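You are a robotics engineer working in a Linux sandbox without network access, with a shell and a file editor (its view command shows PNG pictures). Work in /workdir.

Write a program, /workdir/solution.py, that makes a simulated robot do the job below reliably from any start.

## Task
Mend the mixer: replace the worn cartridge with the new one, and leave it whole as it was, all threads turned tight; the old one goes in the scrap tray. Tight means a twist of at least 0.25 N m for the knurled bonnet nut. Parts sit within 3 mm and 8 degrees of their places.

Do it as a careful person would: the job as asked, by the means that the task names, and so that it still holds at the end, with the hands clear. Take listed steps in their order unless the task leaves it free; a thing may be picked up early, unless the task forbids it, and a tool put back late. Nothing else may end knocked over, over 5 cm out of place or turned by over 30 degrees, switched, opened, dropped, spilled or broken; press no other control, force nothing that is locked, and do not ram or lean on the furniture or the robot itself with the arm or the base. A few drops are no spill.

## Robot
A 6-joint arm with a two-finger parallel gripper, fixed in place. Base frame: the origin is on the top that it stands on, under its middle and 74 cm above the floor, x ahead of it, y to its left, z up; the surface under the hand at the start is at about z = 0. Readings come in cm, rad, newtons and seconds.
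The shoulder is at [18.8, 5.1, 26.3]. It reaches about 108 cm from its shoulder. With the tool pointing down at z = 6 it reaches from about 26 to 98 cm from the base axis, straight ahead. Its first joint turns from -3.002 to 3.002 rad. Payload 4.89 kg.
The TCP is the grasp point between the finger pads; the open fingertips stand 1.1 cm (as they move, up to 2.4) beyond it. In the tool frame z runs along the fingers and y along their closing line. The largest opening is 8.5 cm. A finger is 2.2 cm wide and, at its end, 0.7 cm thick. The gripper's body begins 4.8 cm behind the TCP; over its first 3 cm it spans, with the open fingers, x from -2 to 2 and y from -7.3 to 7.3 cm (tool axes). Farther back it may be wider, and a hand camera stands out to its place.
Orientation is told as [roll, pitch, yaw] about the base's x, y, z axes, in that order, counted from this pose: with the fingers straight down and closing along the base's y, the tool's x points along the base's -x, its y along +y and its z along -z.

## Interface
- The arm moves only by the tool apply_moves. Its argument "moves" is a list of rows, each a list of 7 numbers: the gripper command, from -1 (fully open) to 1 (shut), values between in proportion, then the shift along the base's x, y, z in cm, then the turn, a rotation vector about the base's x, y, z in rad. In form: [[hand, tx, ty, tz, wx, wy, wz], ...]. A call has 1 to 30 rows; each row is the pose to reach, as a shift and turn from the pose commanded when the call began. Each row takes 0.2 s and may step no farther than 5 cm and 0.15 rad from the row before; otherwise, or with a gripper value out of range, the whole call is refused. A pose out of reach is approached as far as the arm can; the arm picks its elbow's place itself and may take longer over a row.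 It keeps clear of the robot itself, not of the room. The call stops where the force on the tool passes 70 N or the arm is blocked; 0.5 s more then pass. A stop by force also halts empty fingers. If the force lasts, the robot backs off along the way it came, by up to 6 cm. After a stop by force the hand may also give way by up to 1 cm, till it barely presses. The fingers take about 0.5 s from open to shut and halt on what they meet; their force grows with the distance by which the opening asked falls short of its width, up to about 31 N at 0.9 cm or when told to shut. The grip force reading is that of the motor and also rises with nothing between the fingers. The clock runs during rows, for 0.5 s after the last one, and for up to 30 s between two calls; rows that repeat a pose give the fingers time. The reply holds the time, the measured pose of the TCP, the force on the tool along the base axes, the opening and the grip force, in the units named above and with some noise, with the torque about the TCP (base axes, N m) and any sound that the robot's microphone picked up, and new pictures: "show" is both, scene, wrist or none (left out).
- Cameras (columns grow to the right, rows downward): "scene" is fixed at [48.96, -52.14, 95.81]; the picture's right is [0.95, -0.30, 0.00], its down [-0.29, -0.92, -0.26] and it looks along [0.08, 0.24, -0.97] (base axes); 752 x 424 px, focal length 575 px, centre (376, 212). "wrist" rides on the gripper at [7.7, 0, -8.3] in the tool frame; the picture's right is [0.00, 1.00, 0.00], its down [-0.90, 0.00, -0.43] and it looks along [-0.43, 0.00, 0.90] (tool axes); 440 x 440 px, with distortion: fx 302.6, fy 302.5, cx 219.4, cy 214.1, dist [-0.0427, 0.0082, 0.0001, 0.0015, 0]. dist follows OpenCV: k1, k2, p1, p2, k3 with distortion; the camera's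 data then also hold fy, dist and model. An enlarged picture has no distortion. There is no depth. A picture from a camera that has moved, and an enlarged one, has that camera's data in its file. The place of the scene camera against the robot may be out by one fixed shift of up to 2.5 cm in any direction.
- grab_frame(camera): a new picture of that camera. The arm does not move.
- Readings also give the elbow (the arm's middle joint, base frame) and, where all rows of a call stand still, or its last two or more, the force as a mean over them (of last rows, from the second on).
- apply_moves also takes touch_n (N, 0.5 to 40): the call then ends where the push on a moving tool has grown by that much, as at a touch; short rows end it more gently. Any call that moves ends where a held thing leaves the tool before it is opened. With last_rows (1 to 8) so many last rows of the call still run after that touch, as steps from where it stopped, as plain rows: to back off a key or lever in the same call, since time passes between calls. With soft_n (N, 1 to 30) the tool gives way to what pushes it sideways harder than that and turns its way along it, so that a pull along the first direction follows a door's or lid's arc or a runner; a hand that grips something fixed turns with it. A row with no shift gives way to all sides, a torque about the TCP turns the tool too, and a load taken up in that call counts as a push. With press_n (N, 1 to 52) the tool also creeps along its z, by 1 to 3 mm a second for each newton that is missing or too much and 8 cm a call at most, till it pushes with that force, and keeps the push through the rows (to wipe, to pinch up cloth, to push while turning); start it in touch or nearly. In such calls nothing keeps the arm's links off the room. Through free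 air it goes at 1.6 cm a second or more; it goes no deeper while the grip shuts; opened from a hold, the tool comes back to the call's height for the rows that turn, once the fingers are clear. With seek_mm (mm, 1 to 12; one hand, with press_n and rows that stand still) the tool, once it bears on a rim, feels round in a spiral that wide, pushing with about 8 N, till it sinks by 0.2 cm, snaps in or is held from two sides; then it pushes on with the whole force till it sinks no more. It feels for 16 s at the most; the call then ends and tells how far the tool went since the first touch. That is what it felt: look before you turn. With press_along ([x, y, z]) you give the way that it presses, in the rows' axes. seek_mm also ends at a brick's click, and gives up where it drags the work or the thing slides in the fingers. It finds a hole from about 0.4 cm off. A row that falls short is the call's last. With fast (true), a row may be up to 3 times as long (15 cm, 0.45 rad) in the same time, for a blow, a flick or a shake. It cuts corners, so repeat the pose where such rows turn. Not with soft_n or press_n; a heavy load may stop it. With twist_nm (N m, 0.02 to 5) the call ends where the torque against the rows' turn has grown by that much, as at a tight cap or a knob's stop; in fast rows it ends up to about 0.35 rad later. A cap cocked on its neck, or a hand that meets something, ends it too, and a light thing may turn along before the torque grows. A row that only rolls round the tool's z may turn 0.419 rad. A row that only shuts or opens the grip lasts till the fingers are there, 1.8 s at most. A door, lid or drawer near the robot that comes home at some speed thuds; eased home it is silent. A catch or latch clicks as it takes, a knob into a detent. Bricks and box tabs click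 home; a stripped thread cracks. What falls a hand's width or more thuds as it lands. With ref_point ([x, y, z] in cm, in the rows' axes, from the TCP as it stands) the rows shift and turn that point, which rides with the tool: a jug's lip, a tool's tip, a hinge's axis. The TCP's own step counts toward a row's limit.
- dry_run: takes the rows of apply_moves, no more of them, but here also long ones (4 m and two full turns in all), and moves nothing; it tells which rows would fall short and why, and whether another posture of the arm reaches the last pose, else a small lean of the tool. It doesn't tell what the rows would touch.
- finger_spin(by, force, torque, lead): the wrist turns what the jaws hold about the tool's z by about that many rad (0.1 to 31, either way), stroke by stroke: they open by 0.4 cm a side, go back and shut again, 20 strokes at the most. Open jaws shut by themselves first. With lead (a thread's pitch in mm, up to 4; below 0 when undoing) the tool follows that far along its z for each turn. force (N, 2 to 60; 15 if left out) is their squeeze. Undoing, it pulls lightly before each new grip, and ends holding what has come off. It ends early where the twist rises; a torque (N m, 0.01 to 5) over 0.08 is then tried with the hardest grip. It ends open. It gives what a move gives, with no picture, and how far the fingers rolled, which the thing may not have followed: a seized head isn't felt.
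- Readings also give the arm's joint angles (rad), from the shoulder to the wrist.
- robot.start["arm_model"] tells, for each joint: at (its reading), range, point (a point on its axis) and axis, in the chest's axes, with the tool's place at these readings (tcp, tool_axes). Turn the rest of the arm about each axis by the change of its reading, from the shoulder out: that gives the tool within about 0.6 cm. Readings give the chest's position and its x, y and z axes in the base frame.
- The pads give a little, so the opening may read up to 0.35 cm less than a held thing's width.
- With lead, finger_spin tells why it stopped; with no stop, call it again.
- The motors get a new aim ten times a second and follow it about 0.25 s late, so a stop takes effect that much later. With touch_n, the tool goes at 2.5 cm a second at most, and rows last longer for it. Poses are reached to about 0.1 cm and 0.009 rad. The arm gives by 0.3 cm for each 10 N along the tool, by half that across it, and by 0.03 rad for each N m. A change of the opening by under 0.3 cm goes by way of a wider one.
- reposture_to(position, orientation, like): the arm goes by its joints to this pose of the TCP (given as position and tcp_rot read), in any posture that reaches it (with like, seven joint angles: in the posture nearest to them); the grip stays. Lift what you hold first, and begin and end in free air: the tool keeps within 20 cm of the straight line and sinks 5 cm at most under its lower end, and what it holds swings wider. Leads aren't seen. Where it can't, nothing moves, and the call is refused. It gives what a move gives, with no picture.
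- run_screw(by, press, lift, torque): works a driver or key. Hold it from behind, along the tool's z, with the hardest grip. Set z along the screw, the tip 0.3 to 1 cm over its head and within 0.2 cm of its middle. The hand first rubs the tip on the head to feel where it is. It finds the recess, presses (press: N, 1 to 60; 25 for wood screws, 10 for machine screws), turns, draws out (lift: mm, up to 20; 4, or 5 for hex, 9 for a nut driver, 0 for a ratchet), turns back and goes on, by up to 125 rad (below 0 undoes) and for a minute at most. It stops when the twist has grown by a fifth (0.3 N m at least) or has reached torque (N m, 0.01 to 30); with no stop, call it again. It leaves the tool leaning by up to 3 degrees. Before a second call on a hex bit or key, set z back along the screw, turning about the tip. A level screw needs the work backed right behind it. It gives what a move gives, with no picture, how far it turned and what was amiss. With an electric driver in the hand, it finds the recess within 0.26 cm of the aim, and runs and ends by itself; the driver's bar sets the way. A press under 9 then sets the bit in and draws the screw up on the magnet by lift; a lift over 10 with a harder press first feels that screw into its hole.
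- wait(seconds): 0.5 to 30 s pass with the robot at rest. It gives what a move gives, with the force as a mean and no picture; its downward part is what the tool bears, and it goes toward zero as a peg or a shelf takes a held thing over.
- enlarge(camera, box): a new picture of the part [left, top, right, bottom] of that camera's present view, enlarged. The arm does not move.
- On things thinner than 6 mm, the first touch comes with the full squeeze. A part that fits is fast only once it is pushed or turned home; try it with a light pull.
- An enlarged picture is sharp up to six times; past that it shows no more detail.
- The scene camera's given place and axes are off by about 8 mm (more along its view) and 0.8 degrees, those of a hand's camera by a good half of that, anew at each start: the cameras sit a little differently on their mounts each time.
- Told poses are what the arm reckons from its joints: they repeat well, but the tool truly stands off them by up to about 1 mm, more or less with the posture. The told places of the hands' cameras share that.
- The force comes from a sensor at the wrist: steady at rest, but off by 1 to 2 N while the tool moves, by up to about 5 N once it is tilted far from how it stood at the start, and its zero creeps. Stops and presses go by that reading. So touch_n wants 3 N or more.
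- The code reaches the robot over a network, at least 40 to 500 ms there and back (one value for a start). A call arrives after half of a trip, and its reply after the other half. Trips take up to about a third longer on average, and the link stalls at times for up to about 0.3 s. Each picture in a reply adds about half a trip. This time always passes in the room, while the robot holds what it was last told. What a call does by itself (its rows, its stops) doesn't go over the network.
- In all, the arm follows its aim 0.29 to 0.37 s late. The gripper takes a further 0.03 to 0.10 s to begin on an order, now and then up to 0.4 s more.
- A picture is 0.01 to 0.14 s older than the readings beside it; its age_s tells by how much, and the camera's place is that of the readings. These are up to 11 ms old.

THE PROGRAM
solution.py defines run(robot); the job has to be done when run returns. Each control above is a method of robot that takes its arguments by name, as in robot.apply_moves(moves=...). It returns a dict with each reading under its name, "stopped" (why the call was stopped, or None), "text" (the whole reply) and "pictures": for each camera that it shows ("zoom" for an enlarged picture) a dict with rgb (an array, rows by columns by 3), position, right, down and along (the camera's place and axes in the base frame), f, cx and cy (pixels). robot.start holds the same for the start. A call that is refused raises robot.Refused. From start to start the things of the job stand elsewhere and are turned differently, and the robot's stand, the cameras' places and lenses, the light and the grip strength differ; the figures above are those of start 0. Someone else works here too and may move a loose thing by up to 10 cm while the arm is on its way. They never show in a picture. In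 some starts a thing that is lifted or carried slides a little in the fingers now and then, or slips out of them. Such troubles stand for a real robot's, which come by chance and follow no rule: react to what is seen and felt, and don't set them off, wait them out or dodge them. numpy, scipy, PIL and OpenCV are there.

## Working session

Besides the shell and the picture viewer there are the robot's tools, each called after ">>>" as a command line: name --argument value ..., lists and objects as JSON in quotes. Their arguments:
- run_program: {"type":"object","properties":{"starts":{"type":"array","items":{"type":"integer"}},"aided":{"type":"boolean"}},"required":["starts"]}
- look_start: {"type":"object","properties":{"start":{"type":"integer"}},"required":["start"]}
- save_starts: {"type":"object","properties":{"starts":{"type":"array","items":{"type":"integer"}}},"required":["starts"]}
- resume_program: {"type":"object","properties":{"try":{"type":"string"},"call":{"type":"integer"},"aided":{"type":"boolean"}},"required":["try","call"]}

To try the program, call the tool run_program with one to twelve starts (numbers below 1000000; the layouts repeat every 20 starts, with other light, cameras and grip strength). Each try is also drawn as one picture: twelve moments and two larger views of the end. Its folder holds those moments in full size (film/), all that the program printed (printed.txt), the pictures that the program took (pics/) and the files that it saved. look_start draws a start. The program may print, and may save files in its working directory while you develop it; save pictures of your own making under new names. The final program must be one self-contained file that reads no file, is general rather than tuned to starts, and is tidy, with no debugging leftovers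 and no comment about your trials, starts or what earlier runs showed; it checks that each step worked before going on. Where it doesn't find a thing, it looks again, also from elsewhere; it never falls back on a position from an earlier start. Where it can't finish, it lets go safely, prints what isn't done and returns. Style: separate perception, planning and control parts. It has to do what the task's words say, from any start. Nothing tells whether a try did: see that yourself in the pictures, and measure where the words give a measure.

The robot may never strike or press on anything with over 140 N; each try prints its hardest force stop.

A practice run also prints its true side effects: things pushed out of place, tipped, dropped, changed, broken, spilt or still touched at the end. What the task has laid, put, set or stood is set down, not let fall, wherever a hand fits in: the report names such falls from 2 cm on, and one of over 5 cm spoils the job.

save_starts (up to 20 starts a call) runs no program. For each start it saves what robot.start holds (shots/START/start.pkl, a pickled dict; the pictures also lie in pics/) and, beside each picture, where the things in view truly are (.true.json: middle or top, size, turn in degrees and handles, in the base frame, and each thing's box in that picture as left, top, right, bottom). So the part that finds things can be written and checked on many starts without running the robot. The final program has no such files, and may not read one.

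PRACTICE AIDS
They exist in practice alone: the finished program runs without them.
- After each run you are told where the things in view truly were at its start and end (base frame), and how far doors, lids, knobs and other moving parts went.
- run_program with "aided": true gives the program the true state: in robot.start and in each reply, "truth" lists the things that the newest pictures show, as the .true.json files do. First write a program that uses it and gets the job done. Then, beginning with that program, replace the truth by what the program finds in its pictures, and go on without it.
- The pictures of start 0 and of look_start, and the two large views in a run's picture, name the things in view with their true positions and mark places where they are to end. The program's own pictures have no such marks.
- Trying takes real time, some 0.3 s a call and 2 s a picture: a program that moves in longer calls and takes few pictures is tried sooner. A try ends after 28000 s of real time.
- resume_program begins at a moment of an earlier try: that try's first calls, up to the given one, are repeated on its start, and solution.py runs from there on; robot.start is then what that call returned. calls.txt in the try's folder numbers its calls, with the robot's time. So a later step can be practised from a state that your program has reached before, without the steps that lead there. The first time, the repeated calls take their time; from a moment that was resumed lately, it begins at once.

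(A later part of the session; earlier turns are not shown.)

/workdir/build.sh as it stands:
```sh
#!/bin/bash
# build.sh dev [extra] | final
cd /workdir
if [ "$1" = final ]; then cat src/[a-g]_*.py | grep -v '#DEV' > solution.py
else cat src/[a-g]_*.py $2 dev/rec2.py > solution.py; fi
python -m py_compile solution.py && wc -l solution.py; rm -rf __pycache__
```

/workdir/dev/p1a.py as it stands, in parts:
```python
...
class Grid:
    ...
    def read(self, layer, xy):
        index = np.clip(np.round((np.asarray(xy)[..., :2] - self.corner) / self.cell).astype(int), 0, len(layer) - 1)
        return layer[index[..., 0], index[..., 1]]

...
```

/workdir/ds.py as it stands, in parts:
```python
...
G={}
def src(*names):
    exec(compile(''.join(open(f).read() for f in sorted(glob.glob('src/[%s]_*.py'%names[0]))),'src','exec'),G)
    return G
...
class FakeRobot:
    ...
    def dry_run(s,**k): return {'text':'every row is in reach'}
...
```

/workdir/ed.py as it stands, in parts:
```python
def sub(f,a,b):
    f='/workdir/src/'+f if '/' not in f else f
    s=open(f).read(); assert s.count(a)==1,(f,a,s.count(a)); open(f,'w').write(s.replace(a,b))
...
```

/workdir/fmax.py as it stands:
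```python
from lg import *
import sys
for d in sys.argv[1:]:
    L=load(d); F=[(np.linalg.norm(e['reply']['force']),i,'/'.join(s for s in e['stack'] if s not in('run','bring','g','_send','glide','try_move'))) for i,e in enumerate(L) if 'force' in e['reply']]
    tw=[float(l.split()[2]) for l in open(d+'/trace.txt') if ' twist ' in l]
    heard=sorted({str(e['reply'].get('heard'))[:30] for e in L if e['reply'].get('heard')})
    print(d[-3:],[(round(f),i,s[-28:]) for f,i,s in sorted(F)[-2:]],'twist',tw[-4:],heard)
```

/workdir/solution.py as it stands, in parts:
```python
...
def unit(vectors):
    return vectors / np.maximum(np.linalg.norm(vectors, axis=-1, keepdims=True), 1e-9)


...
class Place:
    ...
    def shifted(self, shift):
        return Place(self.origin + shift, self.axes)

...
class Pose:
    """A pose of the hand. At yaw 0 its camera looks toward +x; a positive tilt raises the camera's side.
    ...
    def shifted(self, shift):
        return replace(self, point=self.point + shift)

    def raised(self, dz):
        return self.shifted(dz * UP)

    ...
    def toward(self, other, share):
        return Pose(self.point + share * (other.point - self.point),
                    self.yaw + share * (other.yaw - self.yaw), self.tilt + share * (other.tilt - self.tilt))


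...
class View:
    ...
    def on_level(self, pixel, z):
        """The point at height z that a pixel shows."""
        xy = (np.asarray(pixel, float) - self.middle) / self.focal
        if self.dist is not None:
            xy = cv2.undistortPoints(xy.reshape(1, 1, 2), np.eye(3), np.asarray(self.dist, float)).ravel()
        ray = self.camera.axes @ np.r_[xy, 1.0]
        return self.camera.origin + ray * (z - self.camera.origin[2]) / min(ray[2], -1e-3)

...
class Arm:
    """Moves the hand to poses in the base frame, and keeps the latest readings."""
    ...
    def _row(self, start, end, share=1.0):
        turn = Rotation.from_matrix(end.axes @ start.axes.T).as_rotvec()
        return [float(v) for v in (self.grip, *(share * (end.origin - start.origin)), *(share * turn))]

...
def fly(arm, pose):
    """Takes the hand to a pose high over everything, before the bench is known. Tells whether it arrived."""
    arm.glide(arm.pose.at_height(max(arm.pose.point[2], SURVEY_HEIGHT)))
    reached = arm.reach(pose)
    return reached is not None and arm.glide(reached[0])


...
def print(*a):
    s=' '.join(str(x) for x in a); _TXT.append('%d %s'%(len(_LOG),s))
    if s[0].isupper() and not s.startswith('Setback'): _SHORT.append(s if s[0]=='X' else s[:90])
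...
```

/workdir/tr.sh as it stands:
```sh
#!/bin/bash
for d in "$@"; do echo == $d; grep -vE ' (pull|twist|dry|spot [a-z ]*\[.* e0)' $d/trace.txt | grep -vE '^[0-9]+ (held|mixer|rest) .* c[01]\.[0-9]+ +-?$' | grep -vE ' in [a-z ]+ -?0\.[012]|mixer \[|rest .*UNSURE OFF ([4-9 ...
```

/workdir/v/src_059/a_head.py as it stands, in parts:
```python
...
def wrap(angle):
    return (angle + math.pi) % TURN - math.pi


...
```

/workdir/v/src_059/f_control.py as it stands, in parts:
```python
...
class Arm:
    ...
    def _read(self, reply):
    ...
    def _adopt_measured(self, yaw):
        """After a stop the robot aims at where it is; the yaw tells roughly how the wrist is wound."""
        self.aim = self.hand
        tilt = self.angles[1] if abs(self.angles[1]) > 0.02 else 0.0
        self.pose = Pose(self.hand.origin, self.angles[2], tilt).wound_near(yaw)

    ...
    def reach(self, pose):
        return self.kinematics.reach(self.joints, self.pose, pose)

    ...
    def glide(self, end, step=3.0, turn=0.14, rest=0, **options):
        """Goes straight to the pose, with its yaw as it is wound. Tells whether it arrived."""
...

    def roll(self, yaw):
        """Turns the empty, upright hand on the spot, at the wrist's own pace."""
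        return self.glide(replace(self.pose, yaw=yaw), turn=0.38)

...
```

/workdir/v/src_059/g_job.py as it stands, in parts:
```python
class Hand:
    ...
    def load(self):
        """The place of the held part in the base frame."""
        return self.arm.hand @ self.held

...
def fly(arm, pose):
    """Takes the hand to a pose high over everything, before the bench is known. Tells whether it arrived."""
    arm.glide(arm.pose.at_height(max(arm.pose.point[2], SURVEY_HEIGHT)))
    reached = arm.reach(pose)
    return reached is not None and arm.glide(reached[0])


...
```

```bash
cd /workdir && ./tr.sh runs/060_* | grep -v " in \|mended"; python fmax.py runs/060_* | cut -c1-95
```

```text
== runs/060_start428
== runs/060_start429
== runs/060_start430
== runs/060_start431
107 spot refused [ 51.5 -47.7 2.4]
== runs/060_start432
== runs/060_start433
165 new cartridge: the fingers shut to 0.0 cm and not to 0.9 cm.
173 rest new c [57.18 -8.57 1.76] yaw 17.3 sl 89.8 e0.08 c0.18 UNSURE -
== runs/060_start434
== runs/060_start435
279 dome: the fingers shut to 3.7 cm and not to 5.1 cm.
286 rest dome [ 41.24 -40.51 2.55] yaw -54.0 sl 93.2 e0.22 c0.03 UNSURE -
== runs/060_start436
61 dome: it slipped .
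158 worn cartridge: it slipped .
164 rest worn [ 67.42 -33.11 1.89] yaw 46.3 sl 91.2 e0.24 c0.78 UNSURE -
== runs/060_start437
39 lever: it slipped .
== runs/060_start438
114 held nut [ 0. -0.01 2.44] yaw 159.7 sl 0.1 e0.88 c0.41 UNSURE -
175 new cartridge: it slipped .
== runs/060_start439
428 [(13, 72, 'fetch/take_off/unscrew'), (13, 82, 'fetch/take_off/unscrew')] twist [0.57, 0.23,
429 [(11, 84, 'fetch/take_off/unscrew'), (15, 74, 'fetch/take_off/unscrew')] twist [0.45, 0.65,
430 [(10, 74, 'fetch/take_off/unscrew'), (11, 84, 'fetch/take_off/unscrew')] twist [0.51, 0.66,
431 [(12, 90, 'fetch/take_off/unscrew'), (13, 80, 'fetch/take_off/unscrew')] twist [0.12, 0.15,
432 [(11, 86, 'fetch/take_off/unscrew'), (13, 76, 'fetch/take_off/unscrew')] twist [0.13, 0.02,
433 [(9, 94, 'fetch/take_off/unscrew'), (11, 84, 'fetch/take_off/unscrew')] twist [0.33, 0.38, 
434 [(10, 84, 'fetch/take_off/unscrew'), (11, 94, 'fetch/take_off/unscrew')] twist [0.46, 0.4, 
435 [(10, 96, 'fetch/take_off/unscrew'), (13, 76, 'fetch/take_off/unscrew')] twist [0.13, 0.35,
436 [(9, 114, 'fetch/take_off/unscrew'), (9, 104, 'fetch/take_off/unscrew')] twist [0.4, 0.52, 
437 [(10, 114, 'fetch/take_off/unscrew'), (11, 104, 'fetch/take_off/unscrew')] twist [0.17, 0.3
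438 [(11, 84, 'fetch/take_off/unscrew'), (11, 74, 'fetch/take_off/unscrew')] twist [0.16, 0.31,
439 [(12, 76, 'fetch/take_off/unscrew'), (12, 86, 'fetch/take_off/unscrew')] twist [0.11, 0.04,
```

```bash
cd /workdir && ./build.sh final && cp solution.py v/final_061.py; echo long: $(awk 'length>120' solution.py | wc -l); grep -nE "DEV|truth|open\(|pickle|dbg|imread|np\.load|start [0-9]|trial" solution.py; grep -n "print(" solution.py; python -m pyflakes solution.py 2>&1 | head; python - <<'EOF'
import ast,re
s=open('/workdir/solution.py').read(); t=ast.parse(s)
names={n.name for n in ast.walk(t) if isinstance(n,(ast.FunctionDef,ast.ClassDef))}|{x.id for n in t.body if isinstance(n,ast.Assign) for g in n.targets for x in ast.walk(g) if isinstance(x,ast.Name)}
print('unused',[n for n in names if len(re.findall(r'\b%s\b'%n,s))<2 and not n.startswith('__')])
EOF
diff v/final_051.py solution.py
```

```text
2042 solution.py
long: 0
1811:                print(f"Setback with the {part.name}: {setback}.")
2026:        print("Nothing is done: the mixer is nowhere to be seen.")
2036:        print("The mixer is mended.")
2038:        print(f"Stopped, since {trouble}. Not done: {'; '.join(step[0] for step in steps)}.")
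2042:        print(f"The hand could not be taken clear: {trouble}.")
python3.13: No module named pyflakes
unused []
637,638c637,638
< def spin_cartridge(part, place, views, freedom):
<     """Turns a cartridge about its own axis till its stem and its lug lie on those in the views."""
---
> def fit_spin(part, place, views, freedom):
>     """Turns a part about its own axis till its stem and its lug, or its bar, lie on those in the views."""
656c656,659
<         best = spin_cartridge(part, best.place, views, RESTING)
---
>         best = fit_spin(part, best.place, views, RESTING)
>     elif part is LEVER and (abs(best.place.slant - QUARTER) < 0.5 or not best.sure):
>         spun = fit_spin(part, best.place, views, PROPPED)       # its bar may also stand up against something
>         best = max(best, spun) if spun.place.axes[2, 0] > -0.1 else best
666c669
<             best = spin_cartridge(part, best.place, views, PROPPED)
---
>             best = fit_spin(part, best.place, views, PROPPED)
699c702
<         straight = spin_cartridge(part, straight.place, views, PROPPED)
---
>         straight = fit_spin(part, straight.place, views, PROPPED)
711c714
<         askew = spin_cartridge(part, askew.place, views, PROPPED)
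---
>         askew = fit_spin(part, askew.place, views, PROPPED)
1164,1165c1167,1168
<         floor = place(self.part.hull)[:, 2].min() + (self.part.spare if place.slant < 0.5 else 0.25)
<         return Pose(point + max(floor - lowest, 0) * UP, yaw, tilt)
---
>         spare = self.part.spare if place.slant < 0.5 and width == self.part.width else 0.25
>         return Pose(point + max(place(self.part.hull)[:, 2].min() + spare - lowest, 0) * UP, yaw, tilt)
1173,1174c1176,1177
<             yaws = place.yaw + np.arange(0, TURN, QUARTER if part is NEW else TURN / 16)
<         waists = [(part.spare + 0.8, part.width)] if place.slant < 0.5 else part.waists
---
>             yaws = place.yaw + np.arange(0, TURN, TURN / 16)
>         waists = [(part.spare + 0.8, part.width)] if place.slant < 0.5 and part is not NEW else part.waists
1178c1181
<         """The same for two flat faces that stand on end: the part's foot and top, or those of the lever's bar."""
---
>         """The same for two flat faces that stand on end: the foot and top, or those of a stem or the lever's bar."""
1179a1183,1184
>         if self.part is NEW and place.slant < 0.5:
>             faces += [(axis, (NEW.spare + 0.8) * UP, NEW.width) for axis in (0, 1)]
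1223,1224c1228,1229
<         options = []
<         for pose, width in self.grip_options(place, self._round_holds(place), [0.0]):
---
>         holds, options = self._flat_holds(place) if self.part is NEW else self._round_holds(place), []
>         for pose, width in self.grip_options(place, holds, [0.0]):
1619,1620d1623
<         if recognised and self.arm.pose.point[2] > pose.point[2] + 5:
<             self.move(pose.raised(4.0), step=1.5)
1885d1887
<             pose = self.hand.travel(pose)
1887,1888c1889,1891
<             blind = abs(pose.tilt) > 0.3 or self.arm.pose.point[2] < pose.point[2] + 6
<             if (blind or not looks_left or is_bare(self.scout.glance(), footprint)) and self.hand.set_down(pose):
---
>             self.hand.travel(Pose(pose.point + 6 * UP, pose.yaw))
>             bare = not looks_left or is_bare(self.scout.glance(), footprint)
>             if bare and self.hand.set_down(self.hand.travel(pose)):
1935a1939,1940
>         if (goal.place @ self.hand.held).slant > 0.3:
>             return False
```

>>> run_program --starts '[440,441,442,443,444,445,446,447,448,449,450,451]'

```text
start 440: the program ran to its end; ended at 986 s after 489 calls; force stops 0; side effects: none; picture: runs/061_start440/film.png
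truly, at the start (base frame, cm): new cartridge middle [48.1, -21.9, 3.3], turned -80.0 degrees; chrome dome middle [55.0, -31.3, 10.0], turned 10.0 degrees; mixer lever middle [55.6, -34.5, 12.8], turned 10.0 degrees; scrap tray top [75.0, -40.5, 0.4], turned 24.0 degrees
truly, at the end (base frame, cm): chrome dome middle [55.0, -31.3, 10.0], turned 10.0 degrees; mixer lever middle [55.6, -34.5, 12.8], turned 10.0 degrees; worn cartridge middle [75.1, -40.5, 3.7], turned 10.0 degrees; scrap tray top [75.0, -40.5, 0.4], turned 24.0 degrees; mixer leaflet middle [77.5, -11.5, 13.3], turned -46.0 degrees; scrap tray middle [75.0, -40.5, 1.3], turned 24.0 degrees
Setback with the new cartridge: the fingers shut to 0.0 cm and not to 0.9 cm.
Setback with the lever: it slipped out of the fingers.
Setback with the lever: it slipped out of the fingers.
The mixer is mended.

start 441: the program ran to its end; ended at 21 s after 15 calls; force stops 0; side effects: none; picture: runs/061_start441/film.png
truly, at the start (base frame, cm): new cartridge middle [23.0, -72.1, 3.3], turned 137.0 degrees; chrome dome middle [26.8, -51.0, 10.0], turned -35.0 degrees; mixer lever middle [24.9, -53.7, 12.8], turned -35.0 degrees; scrap tray top [31.8, -76.5, 0.4], turned -90.0 degrees
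truly, at the end (base frame, cm): new cartridge middle [23.0, -72.1, 3.3], turned 137.0 degrees; chrome dome middle [26.8, -51.0, 10.0], turned -35.0 degrees; mixer lever middle [24.9, -53.7, 12.8], turned -35.0 degrees; scrap tray top [31.8, -76.5, 0.4], turned -90.0 degrees
Nothing is done: the mixer is nowhere to be seen.

start 442: the program ran to its end; ended at 620 s after 356 calls; force stops 0; side effects: none; picture: runs/061_start442/film.png
truly, at the start (base frame, cm): new cartridge middle [53.2, -23.6, 3.3], turned -84.0 degrees; chrome dome middle [44.4, -13.6, 10.0], turned 10.0 degrees; mixer lever middle [45.0, -16.8, 12.8], turned 10.0 degrees; scrap tray top [67.8, -23.3, 0.4], turned 139.0 degrees; mixer leaflet middle [66.0, 4.9, 13.3], turned -39.0 degrees; scrap tray middle [67.8, -23.3, 1.3], turned 139.0 degrees
truly, at the end (base frame, cm): chrome dome middle [44.4, -13.6, 10.0], turned 9.0 degrees; mixer lever middle [44.9, -16.8, 12.8], turned 9.0 degrees; worn cartridge middle [67.9, -23.3, 3.7], turned 10.0 degrees; scrap tray top [67.8, -23.3, 0.4], turned 139.0 degrees; mixer leaflet middle [66.0, 4.9, 13.3], turned -39.0 degrees; scrap tray middle [67.8, -23.3, 1.3], turned 139.0 degrees
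Setback with the nut: it slipped out of the fingers.
The mixer is mended.

start 443: the program ran to its end; ended at 588 s after 351 calls; force stops 0; side effects: none; picture: runs/061_start443/film.png
truly, at the start (base frame, cm): new cartridge middle [10.0, -31.3, 3.3], turned -26.0 degrees; chrome dome middle [26.8, -36.0, 10.0], turned -35.0 degrees; mixer lever middle [24.9, -38.7, 12.8], turned -35.0 degrees; scrap tray top [38.4, -39.4, 0.4], turned 81.0 degrees; scrap tray middle [38.4, -39.4, 1.3], turned 81.0 degrees; mixer leaflet middle [57.0, -50.6, 13.3], turned -89.0 degrees
truly, at the end (base frame, cm): chrome dome middle [26.8, -36.0, 10.0], turned -35.0 degrees; mixer lever middle [24.9, -38.6, 12.8], turned -36.0 degrees; worn cartridge middle [38.3, -39.5, 3.7], turned 85.0 degrees; scrap tray top [38.4, -39.4, 0.4], turned 81.0 degrees; scrap tray middle [38.4, -39.4, 1.3], turned 81.0 degrees; mixer leaflet middle [57.0, -50.6, 13.3], turned -89.0 degrees
The mixer is mended.

start 444: the program ran to its end; ended at 784 s after 358 calls; force stops 0; side effects: none; picture: runs/061_start444/film.png
truly, at the start (base frame, cm): new cartridge middle [54.8, -22.8, 3.3], turned -162.0 degrees; chrome dome middle [44.4, -27.7, 10.0], turned 10.0 degrees; mixer lever middle [45.0, -30.9, 12.8], turned 10.0 degrees; scrap tray top [59.8, -36.9, 0.4], turned 153.0 degrees
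truly, at the end (base frame, cm): chrome dome middle [44.4, -27.7, 10.0], turned 10.0 degrees; mixer lever middle [45.0, -30.9, 12.8], turned 10.0 degrees; worn cartridge middle [59.9, -37.0, 3.7], turned 10.0 degrees; scrap tray top [59.8, -36.9, 0.4], turned 153.0 degrees; scrap tray middle [59.8, -36.9, 1.3], turned 153.0 degrees; mixer leaflet middle [67.6, -9.6, 13.3], turned -49.0 degrees
Setback with the new cartridge: the fingers shut to 0.0 cm and not to 0.9 cm.
The mixer is mended.

start 445: the program ran to its end; ended at 665 s after 338 calls; force stops 0; side effects: none; picture: runs/061_start445/film.png
truly, at the start (base frame, cm): new cartridge middle [59.0, -19.5, 3.3], turned 88.0 degrees; chrome dome middle [47.9, -10.0, 10.0], turned 10.0 degrees; mixer lever middle [48.5, -13.2, 12.8], turned 10.0 degrees; scrap tray top [69.5, -24.5, 0.4], turned -45.0 degrees
truly, at the end (base frame, cm): chrome dome middle [47.9, -10.0, 10.0], turned 10.0 degrees; mixer lever middle [48.5, -13.3, 12.7], turned 10.0 degrees; worn cartridge middle [69.5, -24.5, 3.7], turned 130.0 degrees; scrap tray top [69.5, -24.5, 0.4], turned -45.0 degrees; mixer leaflet middle [79.3, -3.9, 13.3], turned -60.0 degrees; scrap tray middle [69.5, -24.5, 1.3], turned -45.0 degrees
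The mixer is mended.

start 446: the program ran to its end; ended at 578 s after 330 calls; force stops 0; side effects: none; picture: runs/061_start446/film.png
truly, at the start (base frame, cm): new cartridge middle [57.8, -32.7, 3.3], turned -174.0 degrees; chrome dome middle [47.9, -24.2, 10.0], turned 10.0 degrees; mixer lever middle [48.5, -27.4, 12.8], turned 10.0 degrees; scrap tray top [69.5, -38.7, 0.4], turned -45.0 degrees
truly, at the end (base frame, cm): chrome dome middle [47.9, -24.2, 10.0], turned 10.0 degrees; mixer lever middle [48.5, -27.4, 12.8], turned 10.0 degrees; worn cartridge middle [69.4, -38.7, 3.7], turned 10.0 degrees; scrap tray top [69.5, -38.7, 0.4], turned -45.0 degrees; mixer leaflet middle [67.8, -8.0, 13.3], turned -47.0 degrees; scrap tray middle [69.5, -38.7, 1.3], turned -45.0 degrees
The mixer is mended.

start 447: the program ran to its end; ended at 562 s after 315 calls; force stops 0; side effects: none; picture: runs/061_start447/film.png
truly, at the start (base frame, cm): new cartridge middle [63.5, -15.8, 3.3], turned -74.0 degrees; chrome dome middle [55.0, -24.2, 10.0], turned 10.0 degrees; mixer lever middle [55.6, -27.4, 12.8], turned 10.0 degrees; scrap tray top [69.1, -30.8, 0.4], turned 4.0 degrees; scrap tray middle [69.1, -30.8, 1.3], turned 4.0 degrees
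truly, at the end (base frame, cm): chrome dome middle [55.0, -24.2, 10.0], turned 10.0 degrees; mixer lever middle [55.6, -27.4, 12.8], turned 10.0 degrees; worn cartridge middle [69.1, -30.7, 3.7], turned 10.0 degrees; scrap tray top [69.1, -30.8, 0.4], turned 4.0 degrees; scrap tray middle [69.1, -30.8, 1.3], turned 4.0 degrees; mixer leaflet middle [80.3, -7.6, 13.3], turned -41.0 degrees
The mixer is mended.

start 448: the program ran to its end; ended at 723 s after 362 calls; force stops 0; side effects: none; picture: runs/061_start448/film.png
truly, at the start (base frame, cm): new cartridge middle [39.3, 4.2, 3.3], turned -74.0 degrees; chrome dome middle [40.9, -10.0, 10.0], turned 10.0 degrees; mixer lever middle [41.4, -13.2, 12.8], turned 10.0 degrees; scrap tray top [62.4, -24.5, 0.4], turned -45.0 degrees; mixer leaflet middle [67.3, 3.5, 13.3], turned -50.0 degrees; scrap tray middle [62.4, -24.5, 1.3], turned -45.0 degrees
truly, at the end (base frame, cm): chrome dome middle [40.9, -10.0, 10.0], turned 9.0 degrees; mixer lever middle [41.4, -13.2, 12.8], turned 9.0 degrees; worn cartridge middle [62.4, -24.6, 3.7], turned 10.0 degrees; scrap tray top [62.4, -24.5, 0.4], turned -45.0 degrees; mixer leaflet middle [67.3, 3.5, 13.3], turned -50.0 degrees; scrap tray middle [62.4, -24.5, 1.3], turned -45.0 degrees
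Setback with the new cartridge: the fingers shut to 0.0 cm and not to 0.9 cm.
The mixer is mended.

start 449: the program ran to its end; ended at 580 s after 344 calls; force stops 0; side effects: none; picture: runs/061_start449/film.png
truly, at the start (base frame, cm): new cartridge middle [49.7, -26.5, 3.3], turned 30.0 degrees; chrome dome middle [40.9, -10.0, 10.0], turned 10.0 degrees; mixer lever middle [41.4, -13.2, 12.8], turned 10.0 degrees; scrap tray top [54.1, -9.4, 0.4], turned -164.0 degrees
truly, at the end (base frame, cm): chrome dome middle [40.9, -10.0, 10.0], turned 10.0 degrees; mixer lever middle [41.4, -13.2, 12.7], turned 10.0 degrees; worn cartridge middle [54.2, -9.2, 3.7], turned 100.0 degrees; scrap tray top [54.1, -9.4, 0.4], turned -164.0 degrees; scrap tray middle [54.1, -9.4, 1.3], turned -164.0 degrees; mixer leaflet middle [66.7, 5.0, 13.3], turned -46.0 degrees
The mixer is mended.

start 450: the program ran to its end; ended at 611 s after 337 calls; force stops 0; side effects: none; picture: runs/061_start450/film.png
truly, at the start (base frame, cm): new cartridge middle [61.8, -34.1, 3.3], turned -119.0 degrees; chrome dome middle [55.0, -17.1, 10.0], turned 10.0 degrees; mixer lever middle [55.6, -20.3, 12.8], turned 10.0 degrees; scrap tray top [72.4, -27.2, 0.4], turned -113.0 degrees
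truly, at the end (base frame, cm): chrome dome middle [55.0, -17.1, 10.0], turned 10.0 degrees; mixer lever middle [55.5, -20.3, 12.8], turned 9.0 degrees; worn cartridge middle [72.6, -27.1, 3.7], turned 10.0 degrees; scrap tray top [72.4, -27.2, 0.4], turned -113.0 degrees; mixer leaflet middle [81.6, -5.5, 13.3], turned -34.0 degrees; scrap tray middle [72.4, -27.2, 1.3], turned -113.0 degrees
The mixer is mended.

start 451: the program ran to its end; ended at 635 s after 335 calls; force stops 0; side effects: none; picture: runs/061_start451/film.png
truly, at the start (base frame, cm): new cartridge middle [62.4, -36.1, 3.3], turned -23.0 degrees; chrome dome middle [51.5, -27.7, 10.0], turned 10.0 degrees; mixer lever middle [52.0, -30.9, 12.8], turned 10.0 degrees; scrap tray top [73.0, -42.2, 0.4], turned -45.0 degrees
truly, at the end (base frame, cm): chrome dome middle [51.5, -27.7, 10.0], turned 10.0 degrees; mixer lever middle [52.0, -30.9, 12.8], turned 10.0 degrees; worn cartridge middle [73.0, -42.2, 3.7], turned 40.0 degrees; scrap tray top [73.0, -42.2, 0.4], turned -45.0 degrees; mixer leaflet middle [72.3, -17.8, 13.3], turned -45.0 degrees; scrap tray middle [73.0, -42.2, 1.3], turned -45.0 degrees
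The mixer is mended.
```

```bash
cd /workdir && cat runs/061_start441/calls.txt; ls runs/061_start441/pics; cat src/d_mixer.py; sed -n 18,40p src/c_percept.py; sed -n 106,124p src/c_percept.py; python mont.py pics/m441.png 3 0.7 runs/061_start441/pics/*.png
```

```text
1 0.3 s grab_frame
2 1.1 s grab_frame
3 4.6 s apply_moves
4 6.0 s apply_moves
5 7.4 s apply_moves
6 8.7 s apply_moves
7 10.1 s apply_moves
8 11.5 s apply_moves
9 12.9 s apply_moves
10 14.2 s apply_moves
11 15.5 s apply_moves
12 16.9 s apply_moves
13 18.3 s apply_moves
14 19.6 s apply_moves
15 21.1 s apply_moves
000_scene.json
000_scene.png
000_wrist.json
000_wrist.png
001_scene.json
001_scene.png
002_wrist.json
002_wrist.png


def find_plate(view, grid, yaws):
    """The mixer's plate, two red strips beside a pale middle on the green: (score, middle, yaw up to half a turn)."""
    pixels = grid.pixels(view, PLATE_TOP)
    red, bench, orange = (sample(view.colour(name), pixels) for name in ("red", "bench", "orange"))
    pale = np.clip(sample(view.clear, pixels) - red - bench - orange, 0, 1)
    offsets = Grid((0, 0), 10, grid.cell).xy
    best = (0.0, None, None)
    for yaw in yaws:
        along, across = np.abs(offsets @ heading(yaw)), offsets @ heading(yaw + QUARTER)
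        outside = np.maximum(along - PLATE_HALF[0], np.abs(across) - PLATE_HALF[1])
        strips = [mean_over(red, (outside < -0.1) & (side * across > 4.4)) for side in (1, -1)]
        score = ((np.minimum(*strips) + strips[0] + strips[1]) / 3
                 * mean_over(bench, (outside > 0.3) & (outside < 2))
                 * mean_over(pale, (outside < -0.4) & (np.abs(across) < 4.1)))
        value, middle = grid.peak(score)
        if value > best[0]:
            best = (value, middle, yaw)
    return best


def steepest_fall(field, pixels, normals, reach):
    """Where the field falls most steeply along each normal, near each pixel: (pixels, falls)."""
    steps = np.arange(-reach - 2, reach + 2.1, 0.5)
    values = sample(field, pixels[:, None] + normals[:, None] * steps[:, None])
    fall = -ndimage.gaussian_filter1d(values, 2.0, axis=1, order=1, mode="nearest")
    rows, k = np.arange(len(pixels)), fall[:, 4:-4].argmax(1) + 4
    before, peak, after = fall[rows, k - 1], fall[rows, k], fall[rows, k + 1]
    shift = steps[k] + 0.5 * np.clip((after - before) / (2 * (2 * peak - before - after) + 1e-9), -1, 1)
    return pixels + normals * shift[:, None], peak


def plate_outline(view, middle, yaw):
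    """Points of the plate's outline in its own frame, with where the picture has them and their normals."""
    eye = Place.upright(at(middle, 0), yaw).inverse(view.camera.origin)
    points, tangents = [], []
    for axis, side in itertools.product((0, 1), (1, -1)):
        for along in np.arange(-PLATE_HALF[1 - axis] + 0.3, PLATE_HALF[1 - axis] - 0.2, 0.2):
            if axis == 1 or abs(along) > 4.5:
                point = np.array([along, along, PLATE_TOP / (2 if side * eye[axis] > PLATE_HALF[axis] else 1)])
                point[axis] = side * PLATE_HALF[axis]
                points.append(point)
                tangents.append(side * np.cross(np.eye(3)[axis], UP))
    points, tangents = np.array(points), np.array(tangents)
    guess = np.r_[middle, 0.0, yaw]
    for reach in (0.45, 0.15):
        place = Place.upright(guess[:3], guess[3])
        normals = view.across(place(points), tangents @ place.axes.T)
        pixels, fall = steepest_fall(view.redness, view.project(place(points)), normals, reach * view.scale(guess[:3]))
        good = ((fall > 0.01) & (sample(view.colour("red"), pixels - 5 * normals) > 0.5)
                & (sample(view.colour("bench"), pixels + 6 * normals) > 0.5))
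        if good.sum() < 40:
            return None
        found = points[good], pixels[good], normals[good]
        guess = optimize.least_squares(lambda p, edge: outline_misses(view, Place.upright(p[:3], p[3]), *edge),
                                       guess, args=(found,), loss="soft_l1", f_scale=0.5).x
    return found


def outline_misses(view, place, points, pixels, normals):
    return ((view.project(place(points)) - pixels) * normals).sum(1)


def find_dots(view, near, radius):
    """The pixels of the lever's red and blue dot, if they are within the radius of a point at their height."""
    spots = []
    for name, channel in (("red", 0), ("blue", 2)):
        count, labels, stats, middles = cv2.connectedComponentsWithStats((view.colour(name) > 0.5).astype(np.uint8))
        tint = view.rgb[..., channel] - view.rgb[..., 1] * math.exp(view.cast[channel // 2])
        spots.append([])
        for k in range(1, count):
            point = view.on_level(middles[k], near[2])
            compact = stats[k, 4] > 0.5 * max(stats[k, 2:4]) ** 2
            if compact and apart(point, near) < radius and 0.03 < stats[k, 4] / view.scale(point) ** 2 < 0.3:
                weight = np.clip(tint / max(np.median(tint[labels == k]), 1) - 0.3, 1e-3, 0.5)
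                weight *= cv2.dilate((labels == k).astype(np.uint8), np.ones((5, 5)))
                spots[-1].append(np.array(ndimage.center_of_mass(weight))[::-1])

    def mismatch(pair):
        return abs(apart(*(view.on_level(pixel, near[2]) for pixel in pair)) - apart(*DOTS))

    best = min(itertools.product(*spots), key=mismatch, default=None)
    return np.array(best) if best is not None and mismatch(best) < 0.15 else None


def calibrate(views, middle, yaw):
    """Fits the mixer's place and the hand camera's mounting error to views from all round the whole mixer."""
    on_top = DOTS + LEVER.seat * UP
    dots = [find_dots(view, at(middle, on_top[0, 2]), 3.5) for view in views]
    sides = [(view.on_level(pair[1], 0) - view.on_level(pair[0], 0))[:2] @ heading(yaw + QUARTER)
             for view, pair in zip(views, dots) if pair is not None]
    if len(sides) < 4:
        return None
    yaw += 0.0 if np.median(sides) > 0 else math.pi
    outlines = []
    for view in views:
        score, spot, turn = find_plate(view, Grid(middle, 12, 0.2), yaw + np.radians(np.arange(-8, 9, 2)))
        outlines.append(plate_outline(view, spot, turn) if score > 0.1 else None)
    if sum(edge is not None for edge in outlines) < 4:
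        return None

    def misses(p):
        place, result = Place.upright(at(p, 0), p[2]), [p[3:6] / 2, p[6:9] / 0.05]
        for view, pair, edge in zip(views, dots, outlines):
            view.remount(p[3:9])
            if pair is not None:
                result.append(3 * (view.project(place(on_top)) - pair).ravel())
            if edge is not None:
                result.append(0.5 * outline_misses(view, place, *edge))
        return np.concatenate(result)

    fit = optimize.least_squares(misses, np.r_[middle, yaw, np.zeros(6)], loss="soft_l1", x_scale="jac")
    if np.median(np.abs(fit.fun)) > 0.6:
        return None
    return Place.upright(at(fit.x, 0), fit.x[2]), fit.x[3:]
class View:
    """A picture with its camera. Its colours are balanced so that the bench has its own green."""

    def __init__(self, picture, cast=None):
        self.told = Place(np.array(picture["position"], float),
                          np.array([picture["right"], picture["down"], picture["along"]], float).T)
        self.camera = self.told
        self.focal = np.array([picture["f"], picture.get("fy", picture["f"])])
        self.middle = np.array([picture["cx"], picture["cy"]]) - 0.5
        self.dist = picture.get("dist")
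        self.size = np.array(picture["rgb"].shape[1::-1])
        self.rgb = cv2.GaussianBlur(picture["rgb"].astype(np.float32), (0, 0), 0.8)
        self.log = np.log(self.rgb + 6)
        hue = self.log[..., ::2] - self.log[..., 1:2]
        if cast is None:
            greenish = (hue @ [1.2, 0.8] < -0.2) & (hue.max(-1) < 0.1) & (self.rgb[..., 1] > 45)
            cast = np.median(hue[greenish], 0) - BENCH_HUE if greenish.mean() > 0.02 else np.zeros(2)
        self.cast = cast
        self.redness, self.blueness = np.moveaxis(hue - cast.astype(np.float32), -1, 0)
        self.clear = np.ones(self.redness.shape, np.uint8)
        self._jaws, self._colours, self._edges = None, {}, None

    def remount(self, mount):
    def colour(self, name):
        """How surely each pixel has the colour, from 0 to 1."""
        if name not in self._colours:
            r, b = self.redness, self.blueness
            margins = {
                "bench": (-r - 0.12, r + 0.8, 0.06 - b, (b + 0.45) / 2),
                "red": (r - 0.14, (b + 0.12 + 0.25 * r) / 2, (0.3 - b) / 2),
                "orange": ((r - 0.25) / 2, (-b - 0.02 - 0.25 * r) / 2, (r + 0.55 * b) / 2),
                "blue": ((b - 0.2) / 2, (b - r - 0.3) / 2),
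                "brass": ((-b - 0.22) / 2, r + 0.02, (-0.6 * b - r) / 2),
                "white": (r + 0.12, 0.3 - r, (0.2 - b) / 2, (b + 0.35) / 2),
                "chrome": (r + 0.12, 0.45 - r, (0.3 - b) / 2, (b + 0.4) / 2),
                "rust": (r + 0.02, 0.7 - r, (-b - 0.05) / 2),
            }[name]
            sure = np.clip(0.5 + np.minimum.reduce(margins) / 0.08, 0, 1)
            self._colours[name] = (sure * self.clear).astype(np.float32)
        return self._colours[name]

    @property
```

View /workdir/pics/m441.png

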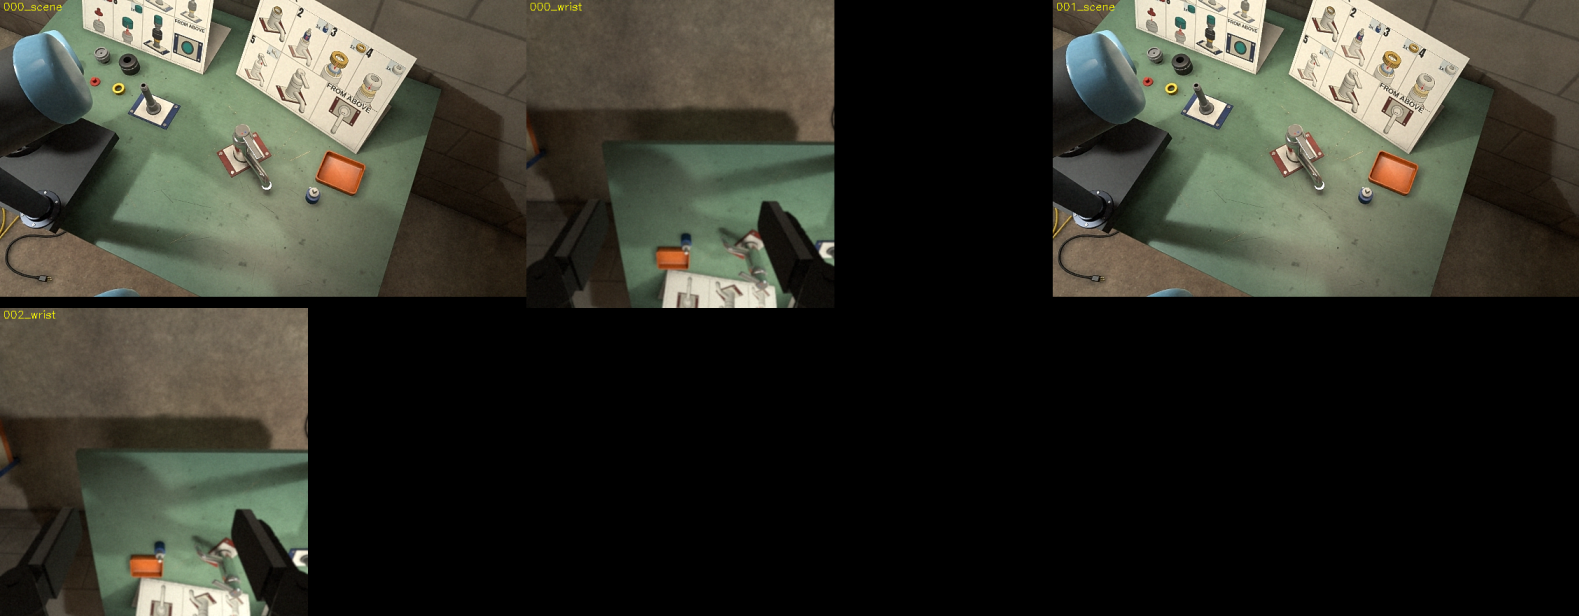

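View /workdir/runs/061_start441/film.png

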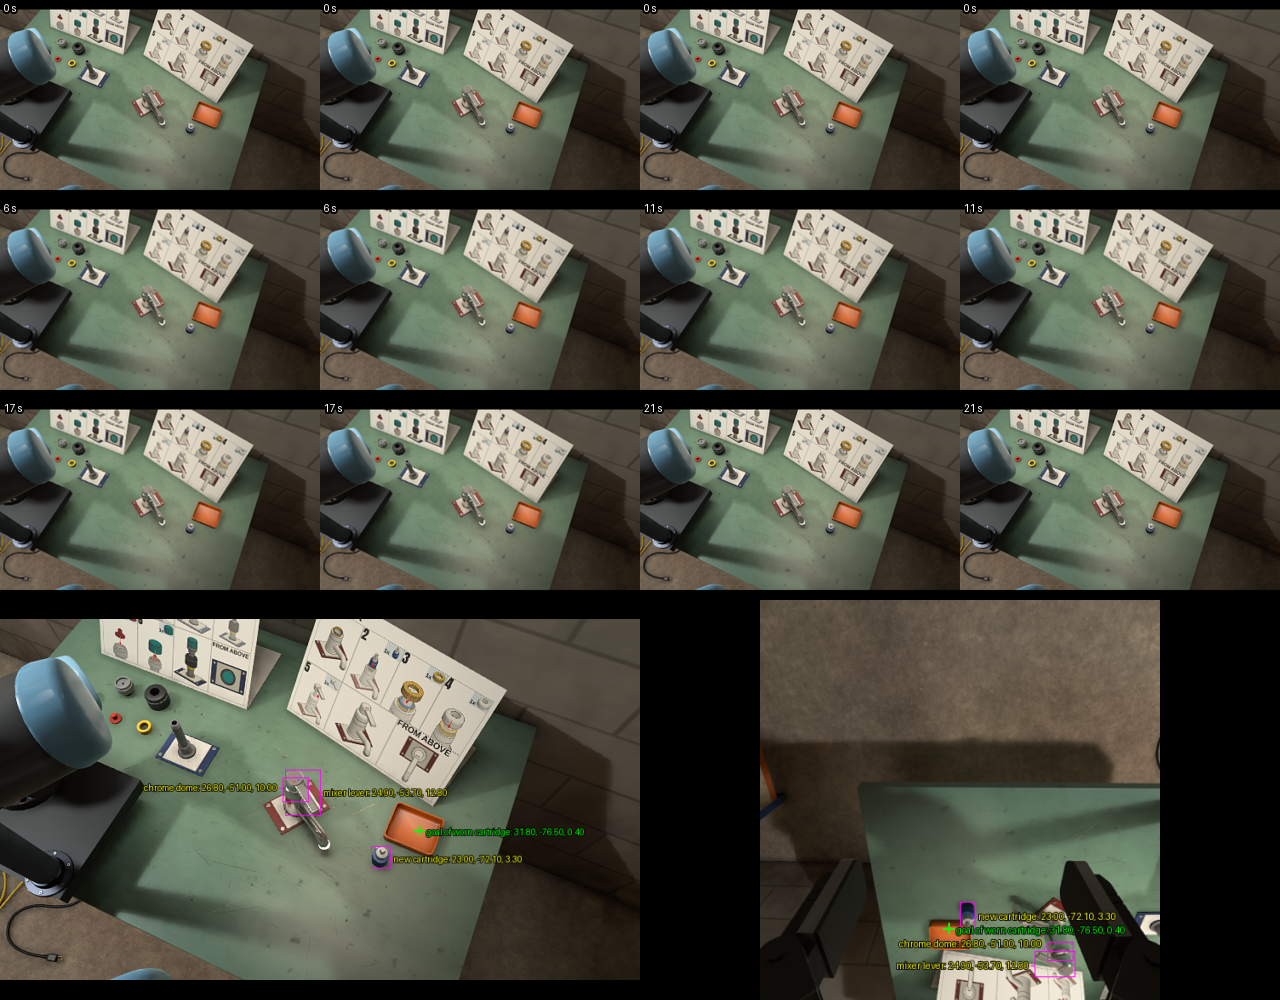

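>>> save_starts --starts '[441,421]'

```text
shots/441: start.pkl, pics/000_scene.true.json, pics/000_wrist.true.json
shots/421: start.pkl, pics/000_scene.true.json, pics/000_wrist.true.json
```

```bash
cd /workdir && python - <<'EOF'
from ds import *
src('a-f')
class R:
    def __init__(s,st): s.start=st
for n in (441,421):
    st=pickle.load(open('shots/%d/start.pkl'%n,'rb')); print(n,st['position'],st['tcp_rot'],st['joint angles'],st['elbow']); print(st['arm_model']['range'])
    a=G['Arm'](R(st)); print(a.reach(G['Pose'](np.array([26.8,-51,33]),a.pose.yaw)))
print(len(glob.glob('shots/*')))
for d in sorted(glob.glob('shots/*'),key=lambda d:int(d[6:])%20):
    st=pickle.load(open(d+'/start.pkl','rb'))
    if int(d[6:])%20 in (1,3): print(d,st['position'],st['tcp_rot'],st['joint angles'])
EOF
```

```text
441 [-24.45, -73.63, 42.49] [0.0, 0.0, 0.0] [-2.131, 0.819, 0.0, 0.457, 1.278, 1.571, -2.133] [-9.9, -26.61, 55.31]
[[-2.96706, 2.96706], [-1.65806, 1.95477], [0.0, 0.0], [0.03491, 2.86234], [-1.15192, 4.76475], [-2.96706, 2.96706], [-3.05433, 3.05433]]
(Pose(point=array([ 26.8, -51. ,  33. ]), yaw=0.0, tilt=0.0), array([-1.42936482,  0.13858974,  0.        ,  1.72215511,  1.86084282,
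        1.57077887, -1.4292353 ]))
421 [18.09, -57.05, 37.36] [0.0, 0.0, 0.0] [-1.593, 0.192, 0.0, 1.545, 1.737, 1.571, -1.593] [6.51, -8.1, 67.99]
[[-2.96706, 2.96706], [-1.65806, 1.95477], [0.0, 0.0], [0.03491, 2.86234], [-1.15192, 4.76475], [-2.96706, 2.96706], [-3.05433, 3.05433]]
(Pose(point=array([ 26.8, -51. ,  33. ]), yaw=0.0, tilt=0.0), array([-1.42944236,  0.1379337 ,  0.        ,  1.72277694,  1.86054112,
        1.57084925, -1.42949274]))
42
shots/21 [-14.34, -76.27, 29.54] [0.0, 0.0, 0.0] [-2.002, 0.744, 0.0, 0.925, 1.67, 1.571, -2.002]
shots/441 [-24.45, -73.63, 42.49] [0.0, 0.0, 0.0] [-2.131, 0.819, 0.0, 0.457, 1.278, 1.571, -2.133]
shots/421 [18.09, -57.05, 37.36] [0.0, 0.0, 0.0] [-1.593, 0.192, 0.0, 1.545, 1.737, 1.571, -1.593]
shots/1 [36.27, -33.66, 39.2] [0.0, 0.0, 0.0] [-1.14, -0.133, 0.0, 1.833, 1.698, 1.569, -1.14]
shots/3 [12.51, -43.64, 32.04] [0.0, 0.0, 0.0] [-1.731, -0.122, 0.0, 2.011, 1.887, 1.571, -1.731]
shots/23 [52.59, -32.12, 37.59] [0.0, 0.0, 0.0] [-0.843, 0.15, 0.0, 1.588, 1.738, 1.571, -0.843]
```

```bash
cd /workdir && cat > dev/probe.py <<'EOF'


def run(robot):
    arm=Arm(robot); f=robot.apply_moves
    class P:
        start=robot.start; Refused=robot.Refused
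        def apply_moves(s,**k):
            r=f(**k); print(len(k['moves']),np.round(k['moves'][0],2),np.round(k['moves'][-1],2),'->',r['position'],r['stopped'],[l for l in r['text'].split('\n') if not l.startswith(('time','position','tcp','force','moment','width','finger','elbow','chest','mean','joints allow'))]); return r
    arm.robot=P()
    end=Pose(np.array([26.8,-51,33]),0.0)
    print(robot.dry_run(moves=[arm._row(arm.aim,arm.pose.toward(end,s).place) for s in np.linspace(0,1,20)[1:]])['text'])
    print(robot.dry_run(moves=[[-1,0,0,-5,0,0,0]])['text'])
    print(robot.dry_run(moves=[[-1,2,5,0,0,0,0]])['text'])
    print(fly(arm,end))
EOF
cat src/[a-g]_*.py dev/probe.py | grep -v '#DEV' > solution.py
```

```text
(no output)
```

>>> run_program --starts '[441]' --aided true

```text
start 441: the program ran to its end; ended at 4 s after 5 calls; force stops 0; side effects: none; picture: runs/063_start441/film.png
truly, at the start (base frame, cm): new cartridge middle [23.0, -72.1, 3.3], turned 137.0 degrees; chrome dome middle [26.8, -51.0, 10.0], turned -35.0 degrees; mixer lever middle [24.9, -53.7, 12.8], turned -35.0 degrees; scrap tray top [31.8, -76.5, 0.4], turned -90.0 degrees
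truly, at the end (base frame, cm): new cartridge middle [23.0, -72.1, 3.3], turned 137.0 degrees; chrome dome middle [26.8, -51.0, 10.0], turned -35.0 degrees; mixer lever middle [24.9, -53.7, 12.8], turned -35.0 degrees; scrap tray top [31.8, -76.5, 0.4], turned -90.0 degrees
would fall short: row 1, 2, 3, 4, 5, 6, 7, 8, 9, 10, 11, 12, 13, 14, 15, 16, 17, 18, 19 (row 1: the arm would meet the robot's body; short by 2.9 cm and 0.0 rad; another posture of the arm reaches the last pose)
would fall short: row 1 (row 1: the arm would meet the robot's body; short by 4.6 cm and 0.0 rad; no clear posture reaches the last pose from here; it does with the tool turned by [0.0, 0.524, 0.0] rad about the base axes)
would fall short: row 1 (row 1: the arm would meet the robot's body; short by 5.3 cm and 0.0 rad; no clear posture reaches the last pose from here)
1 [-1.  0.  0.  0.  0.  0.  0.] [-1.  0.  0.  0.  0.  0.  0.] -> [-24.45, -73.63, 42.48] None ['joint angles: [-2.131, 0.819, 0.0, 0.457, 1.278, 1.571, -2.133]']
19 [-1.    2.7   1.19 -0.5   0.    0.    0.  ] [-1.   51.25 22.63 -9.49  0.    0.    0.  ] -> [-24.36, -73.62, 42.5] None ['joint angles: [-2.131, 0.815, 0.0, 0.464, 1.279, 1.571, -2.131]', "out of reach, approached as far as the arm can: row 1 (row 1: the arm would meet the robot's body; short by 2.9 cm and 0.0 rad)"]
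False
```

```bash
cd /workdir && ./build.sh final
```

```text
2042 solution.py
```

```bash
cd /workdir && python - <<'EOF'
from ds import *
src('a-f')
st=pickle.load(open('shots/441/start.pkl','rb')); v=G['View'](st['pictures']['scene']); print(v.camera.origin, v.on_level(np.array([57,297.]),3))
EOF
cat > dev/probe.py <<'EOF'


def run(robot):
    arm=Arm(robot)
    end=Pose(np.array([26.8,-51,33]),0.0)
    for d in itertools.product((-1,0,1),repeat=3):
        if any(d):
            via=arm.pose.shifted(10*unit(np.array(d,float)))
            t=robot.dry_run(moves=[arm._row(arm.aim,p.place) for p in [via]+[via.toward(end,s) for s in (0.1,0.2,0.4,0.7,1)]])['text']
            print(d,t.replace('would fall short: ','').replace("the arm would meet the robot's body",'BODY')[:75])
    for p in (end.raised(9),):
        try:
            like=[float(x) for x in arm.reach(p)[1]]
            r=robot.reposture_to(position=[float(x) for x in p.point],orientation=[0.0,0.0,0.0],like=like); print(np.round(like,2),r['text'])
        except robot.Refused as e: print('refused',e)
EOF
cat src/[a-g]_*.py dev/probe.py | grep -v '#DEV' > solution.py
```

```text
[-13.84 -72.69 103.44] [-9.30665119 -8.53051057  3.        ]
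```

>>> run_program --starts '[441]' --aided true

```text
start 441: the program ran to its end; ended at 17 s after 27 calls; force stops 0; side effects: none; picture: runs/064_start441/film.png
truly, at the start (base frame, cm): new cartridge middle [23.0, -72.1, 3.3], turned 137.0 degrees; chrome dome middle [26.8, -51.0, 10.0], turned -35.0 degrees; mixer lever middle [24.9, -53.7, 12.8], turned -35.0 degrees; scrap tray top [31.8, -76.5, 0.4], turned -90.0 degrees
truly, at the end (base frame, cm): new cartridge middle [23.0, -72.1, 3.3], turned 137.0 degrees; chrome dome middle [26.8, -51.0, 10.0], turned -35.0 degrees; mixer lever middle [24.9, -53.7, 12.8], turned -35.0 degrees; scrap tray top [31.8, -76.5, 0.4], turned -90.0 degrees; mixer leaflet middle [53.5, -60.5, 13.3], turned -104.0 degrees
, -1, 0) row 1, 2, 4, 5, 6 (row 1: joint 3 at its end (1 is at the shoulder); short 
(-1, -1, 1) row 1, 2, 4, 5, 6 (row 1: joint 3 at its end (1 is at the shoulder); short 
(-1, 0, -1) row 2, 3, 4, 5, 6 (row 2: BODY; short by 5.5 cm and 0.0 rad; another postur
(-1, 0, 0) row 1, 2, 3, 4, 5, 6 (row 1: joint 3 at its end (1 is at the shoulder); sho
(-1, 0, 1) row 1, 2, 3, 4, 5, 6 (row 1: joint 3 at its end (1 is at the shoulder); sho
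(-1, 1, -1) row 1, 2, 3, 4, 5, 6 (row 1: BODY; short by 9.8 cm and 0.0 rad; another pos
(-1, 1, 0) row 1, 2, 3, 4, 5, 6 (row 1: BODY; short by 9.8 cm and 0.0 rad; another pos
(-1, 1, 1) row 1, 2, 3, 4, 5, 6 (row 1: BODY; short by 9.7 cm and 0.0 rad; another pos
(0, -1, -1) row 1, 4, 5, 6 (row 1: joint 3 at its end (1 is at the shoulder); short by 
(0, -1, 0) row 1, 2 (row 1: joint 3 at its end (1 is at the shoulder); short by 7.2 cm
(0, -1, 1) row 1, 2 (row 1: joint 3 at its end (1 is at the shoulder); short by 7.6 cm
(0, 0, -1) row 1, 2, 3, 4, 5, 6 (row 1: BODY; short by 9.6 cm and 0.0 rad; another pos
(0, 0, 1) row 1, 2, 3, 4, 5, 6 (row 1: joint 3 at its end (1 is at the shoulder); sho
(0, 1, -1) row 1, 2, 3, 4, 5, 6 (row 1: BODY; short by 10.0 cm and 0.0 rad; another po
(0, 1, 0) row 1, 2, 3, 4, 5, 6 (row 1: BODY; short by 10.0 cm and 0.0 rad; another po
(0, 1, 1) row 1, 2, 3, 4, 5, 6 (row 1: BODY; short by 9.8 cm and 0.0 rad; another pos
(1, -1, -1) every row is in reach
(1, -1, 0) row 1 (row 1: joint 3 at its end (1 is at the shoulder); short by 3.6 cm an
(1, -1, 1) row 1, 2 (row 1: joint 3 at its end (1 is at the shoulder); short by 6.0 cm
(1, 0, -1) row 1, 2, 3, 4, 5, 6 (row 1: BODY; short by 9.7 cm and 0.0 rad; another pos
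(1, 0, 0) row 1, 2, 3, 4, 5, 6 (row 1: BODY; short by 9.5 cm and 0.0 rad; another pos
(1, 0, 1) row 2, 3, 4, 5, 6 (row 2: BODY; short by 2.6 cm and 0.0 rad; another postur
(1, 1, -1) row 1, 2, 3, 4, 5, 6 (row 1: BODY; short by 10.0 cm and 0.0 rad; another po
(1, 1, 0) row 1, 2, 3, 4, 5, 6 (row 1: BODY; short by 10.0 cm and 0.0 rad; another po
(1, 1, 1) row 1, 2, 3, 4, 5, 6 (row 1: BODY; short by 9.8 cm and 0.0 rad; another pos
[-1.43  0.1   0.    1.53  1.63  1.57 -1.43] time: 16.7
position: [26.77, -51.11, 42.05]
tcp_rot: [0.0, 0.0, 0.0]
force: [0.3, -0.8, 0.8]
moment: [0.11, 0.04, 0.0]
width: 8.51
finger_force: 0.1
joint angles: [-1.431, 0.103, 0.0, 1.527, 1.63, 1.571, -1.431]
elbow: [7.29, -4.22, 68.6]
chest position: [-0.0, 0.01, 26.31]
chest axes: [[1.0, 0.0, 0.0], [0.0, 1.0, 0.0], [0.0, 0.0, 1.0]]
```

```bash
cd /workdir && ./build.sh final
```

```text
2042 solution.py
```

```bash
cd /workdir && python - <<'EOF'
from ed import *
sub('f_control.py','''    def roll(self, yaw):
''','''    def reposture(self, pose):
        """Goes to the pose by the joints, on a way that the robot finds round itself. Tells whether it arrived."""
        try:
            self._read(self.robot.reposture_to(position=pose.point.tolist(), like=self.joints.tolist(),
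                                               orientation=[0.0, float(pose.tilt), float(wrap(pose.yaw))]))
        except self.robot.Refused:
            return False
        self._adopt_measured(pose.yaw)
        return not self.stopped

    def roll(self, yaw):
''')
sub('g_job.py','''    return reached is not None and arm.glide(reached[0])
''','''    straight = reached is not None and arm.glide(reached[0])
    return straight or (arm.reposture(pose.raised(5.0)) and arm.glide(pose))
''')
EOF
./build.sh dev
```

```text
2110 solution.py
```

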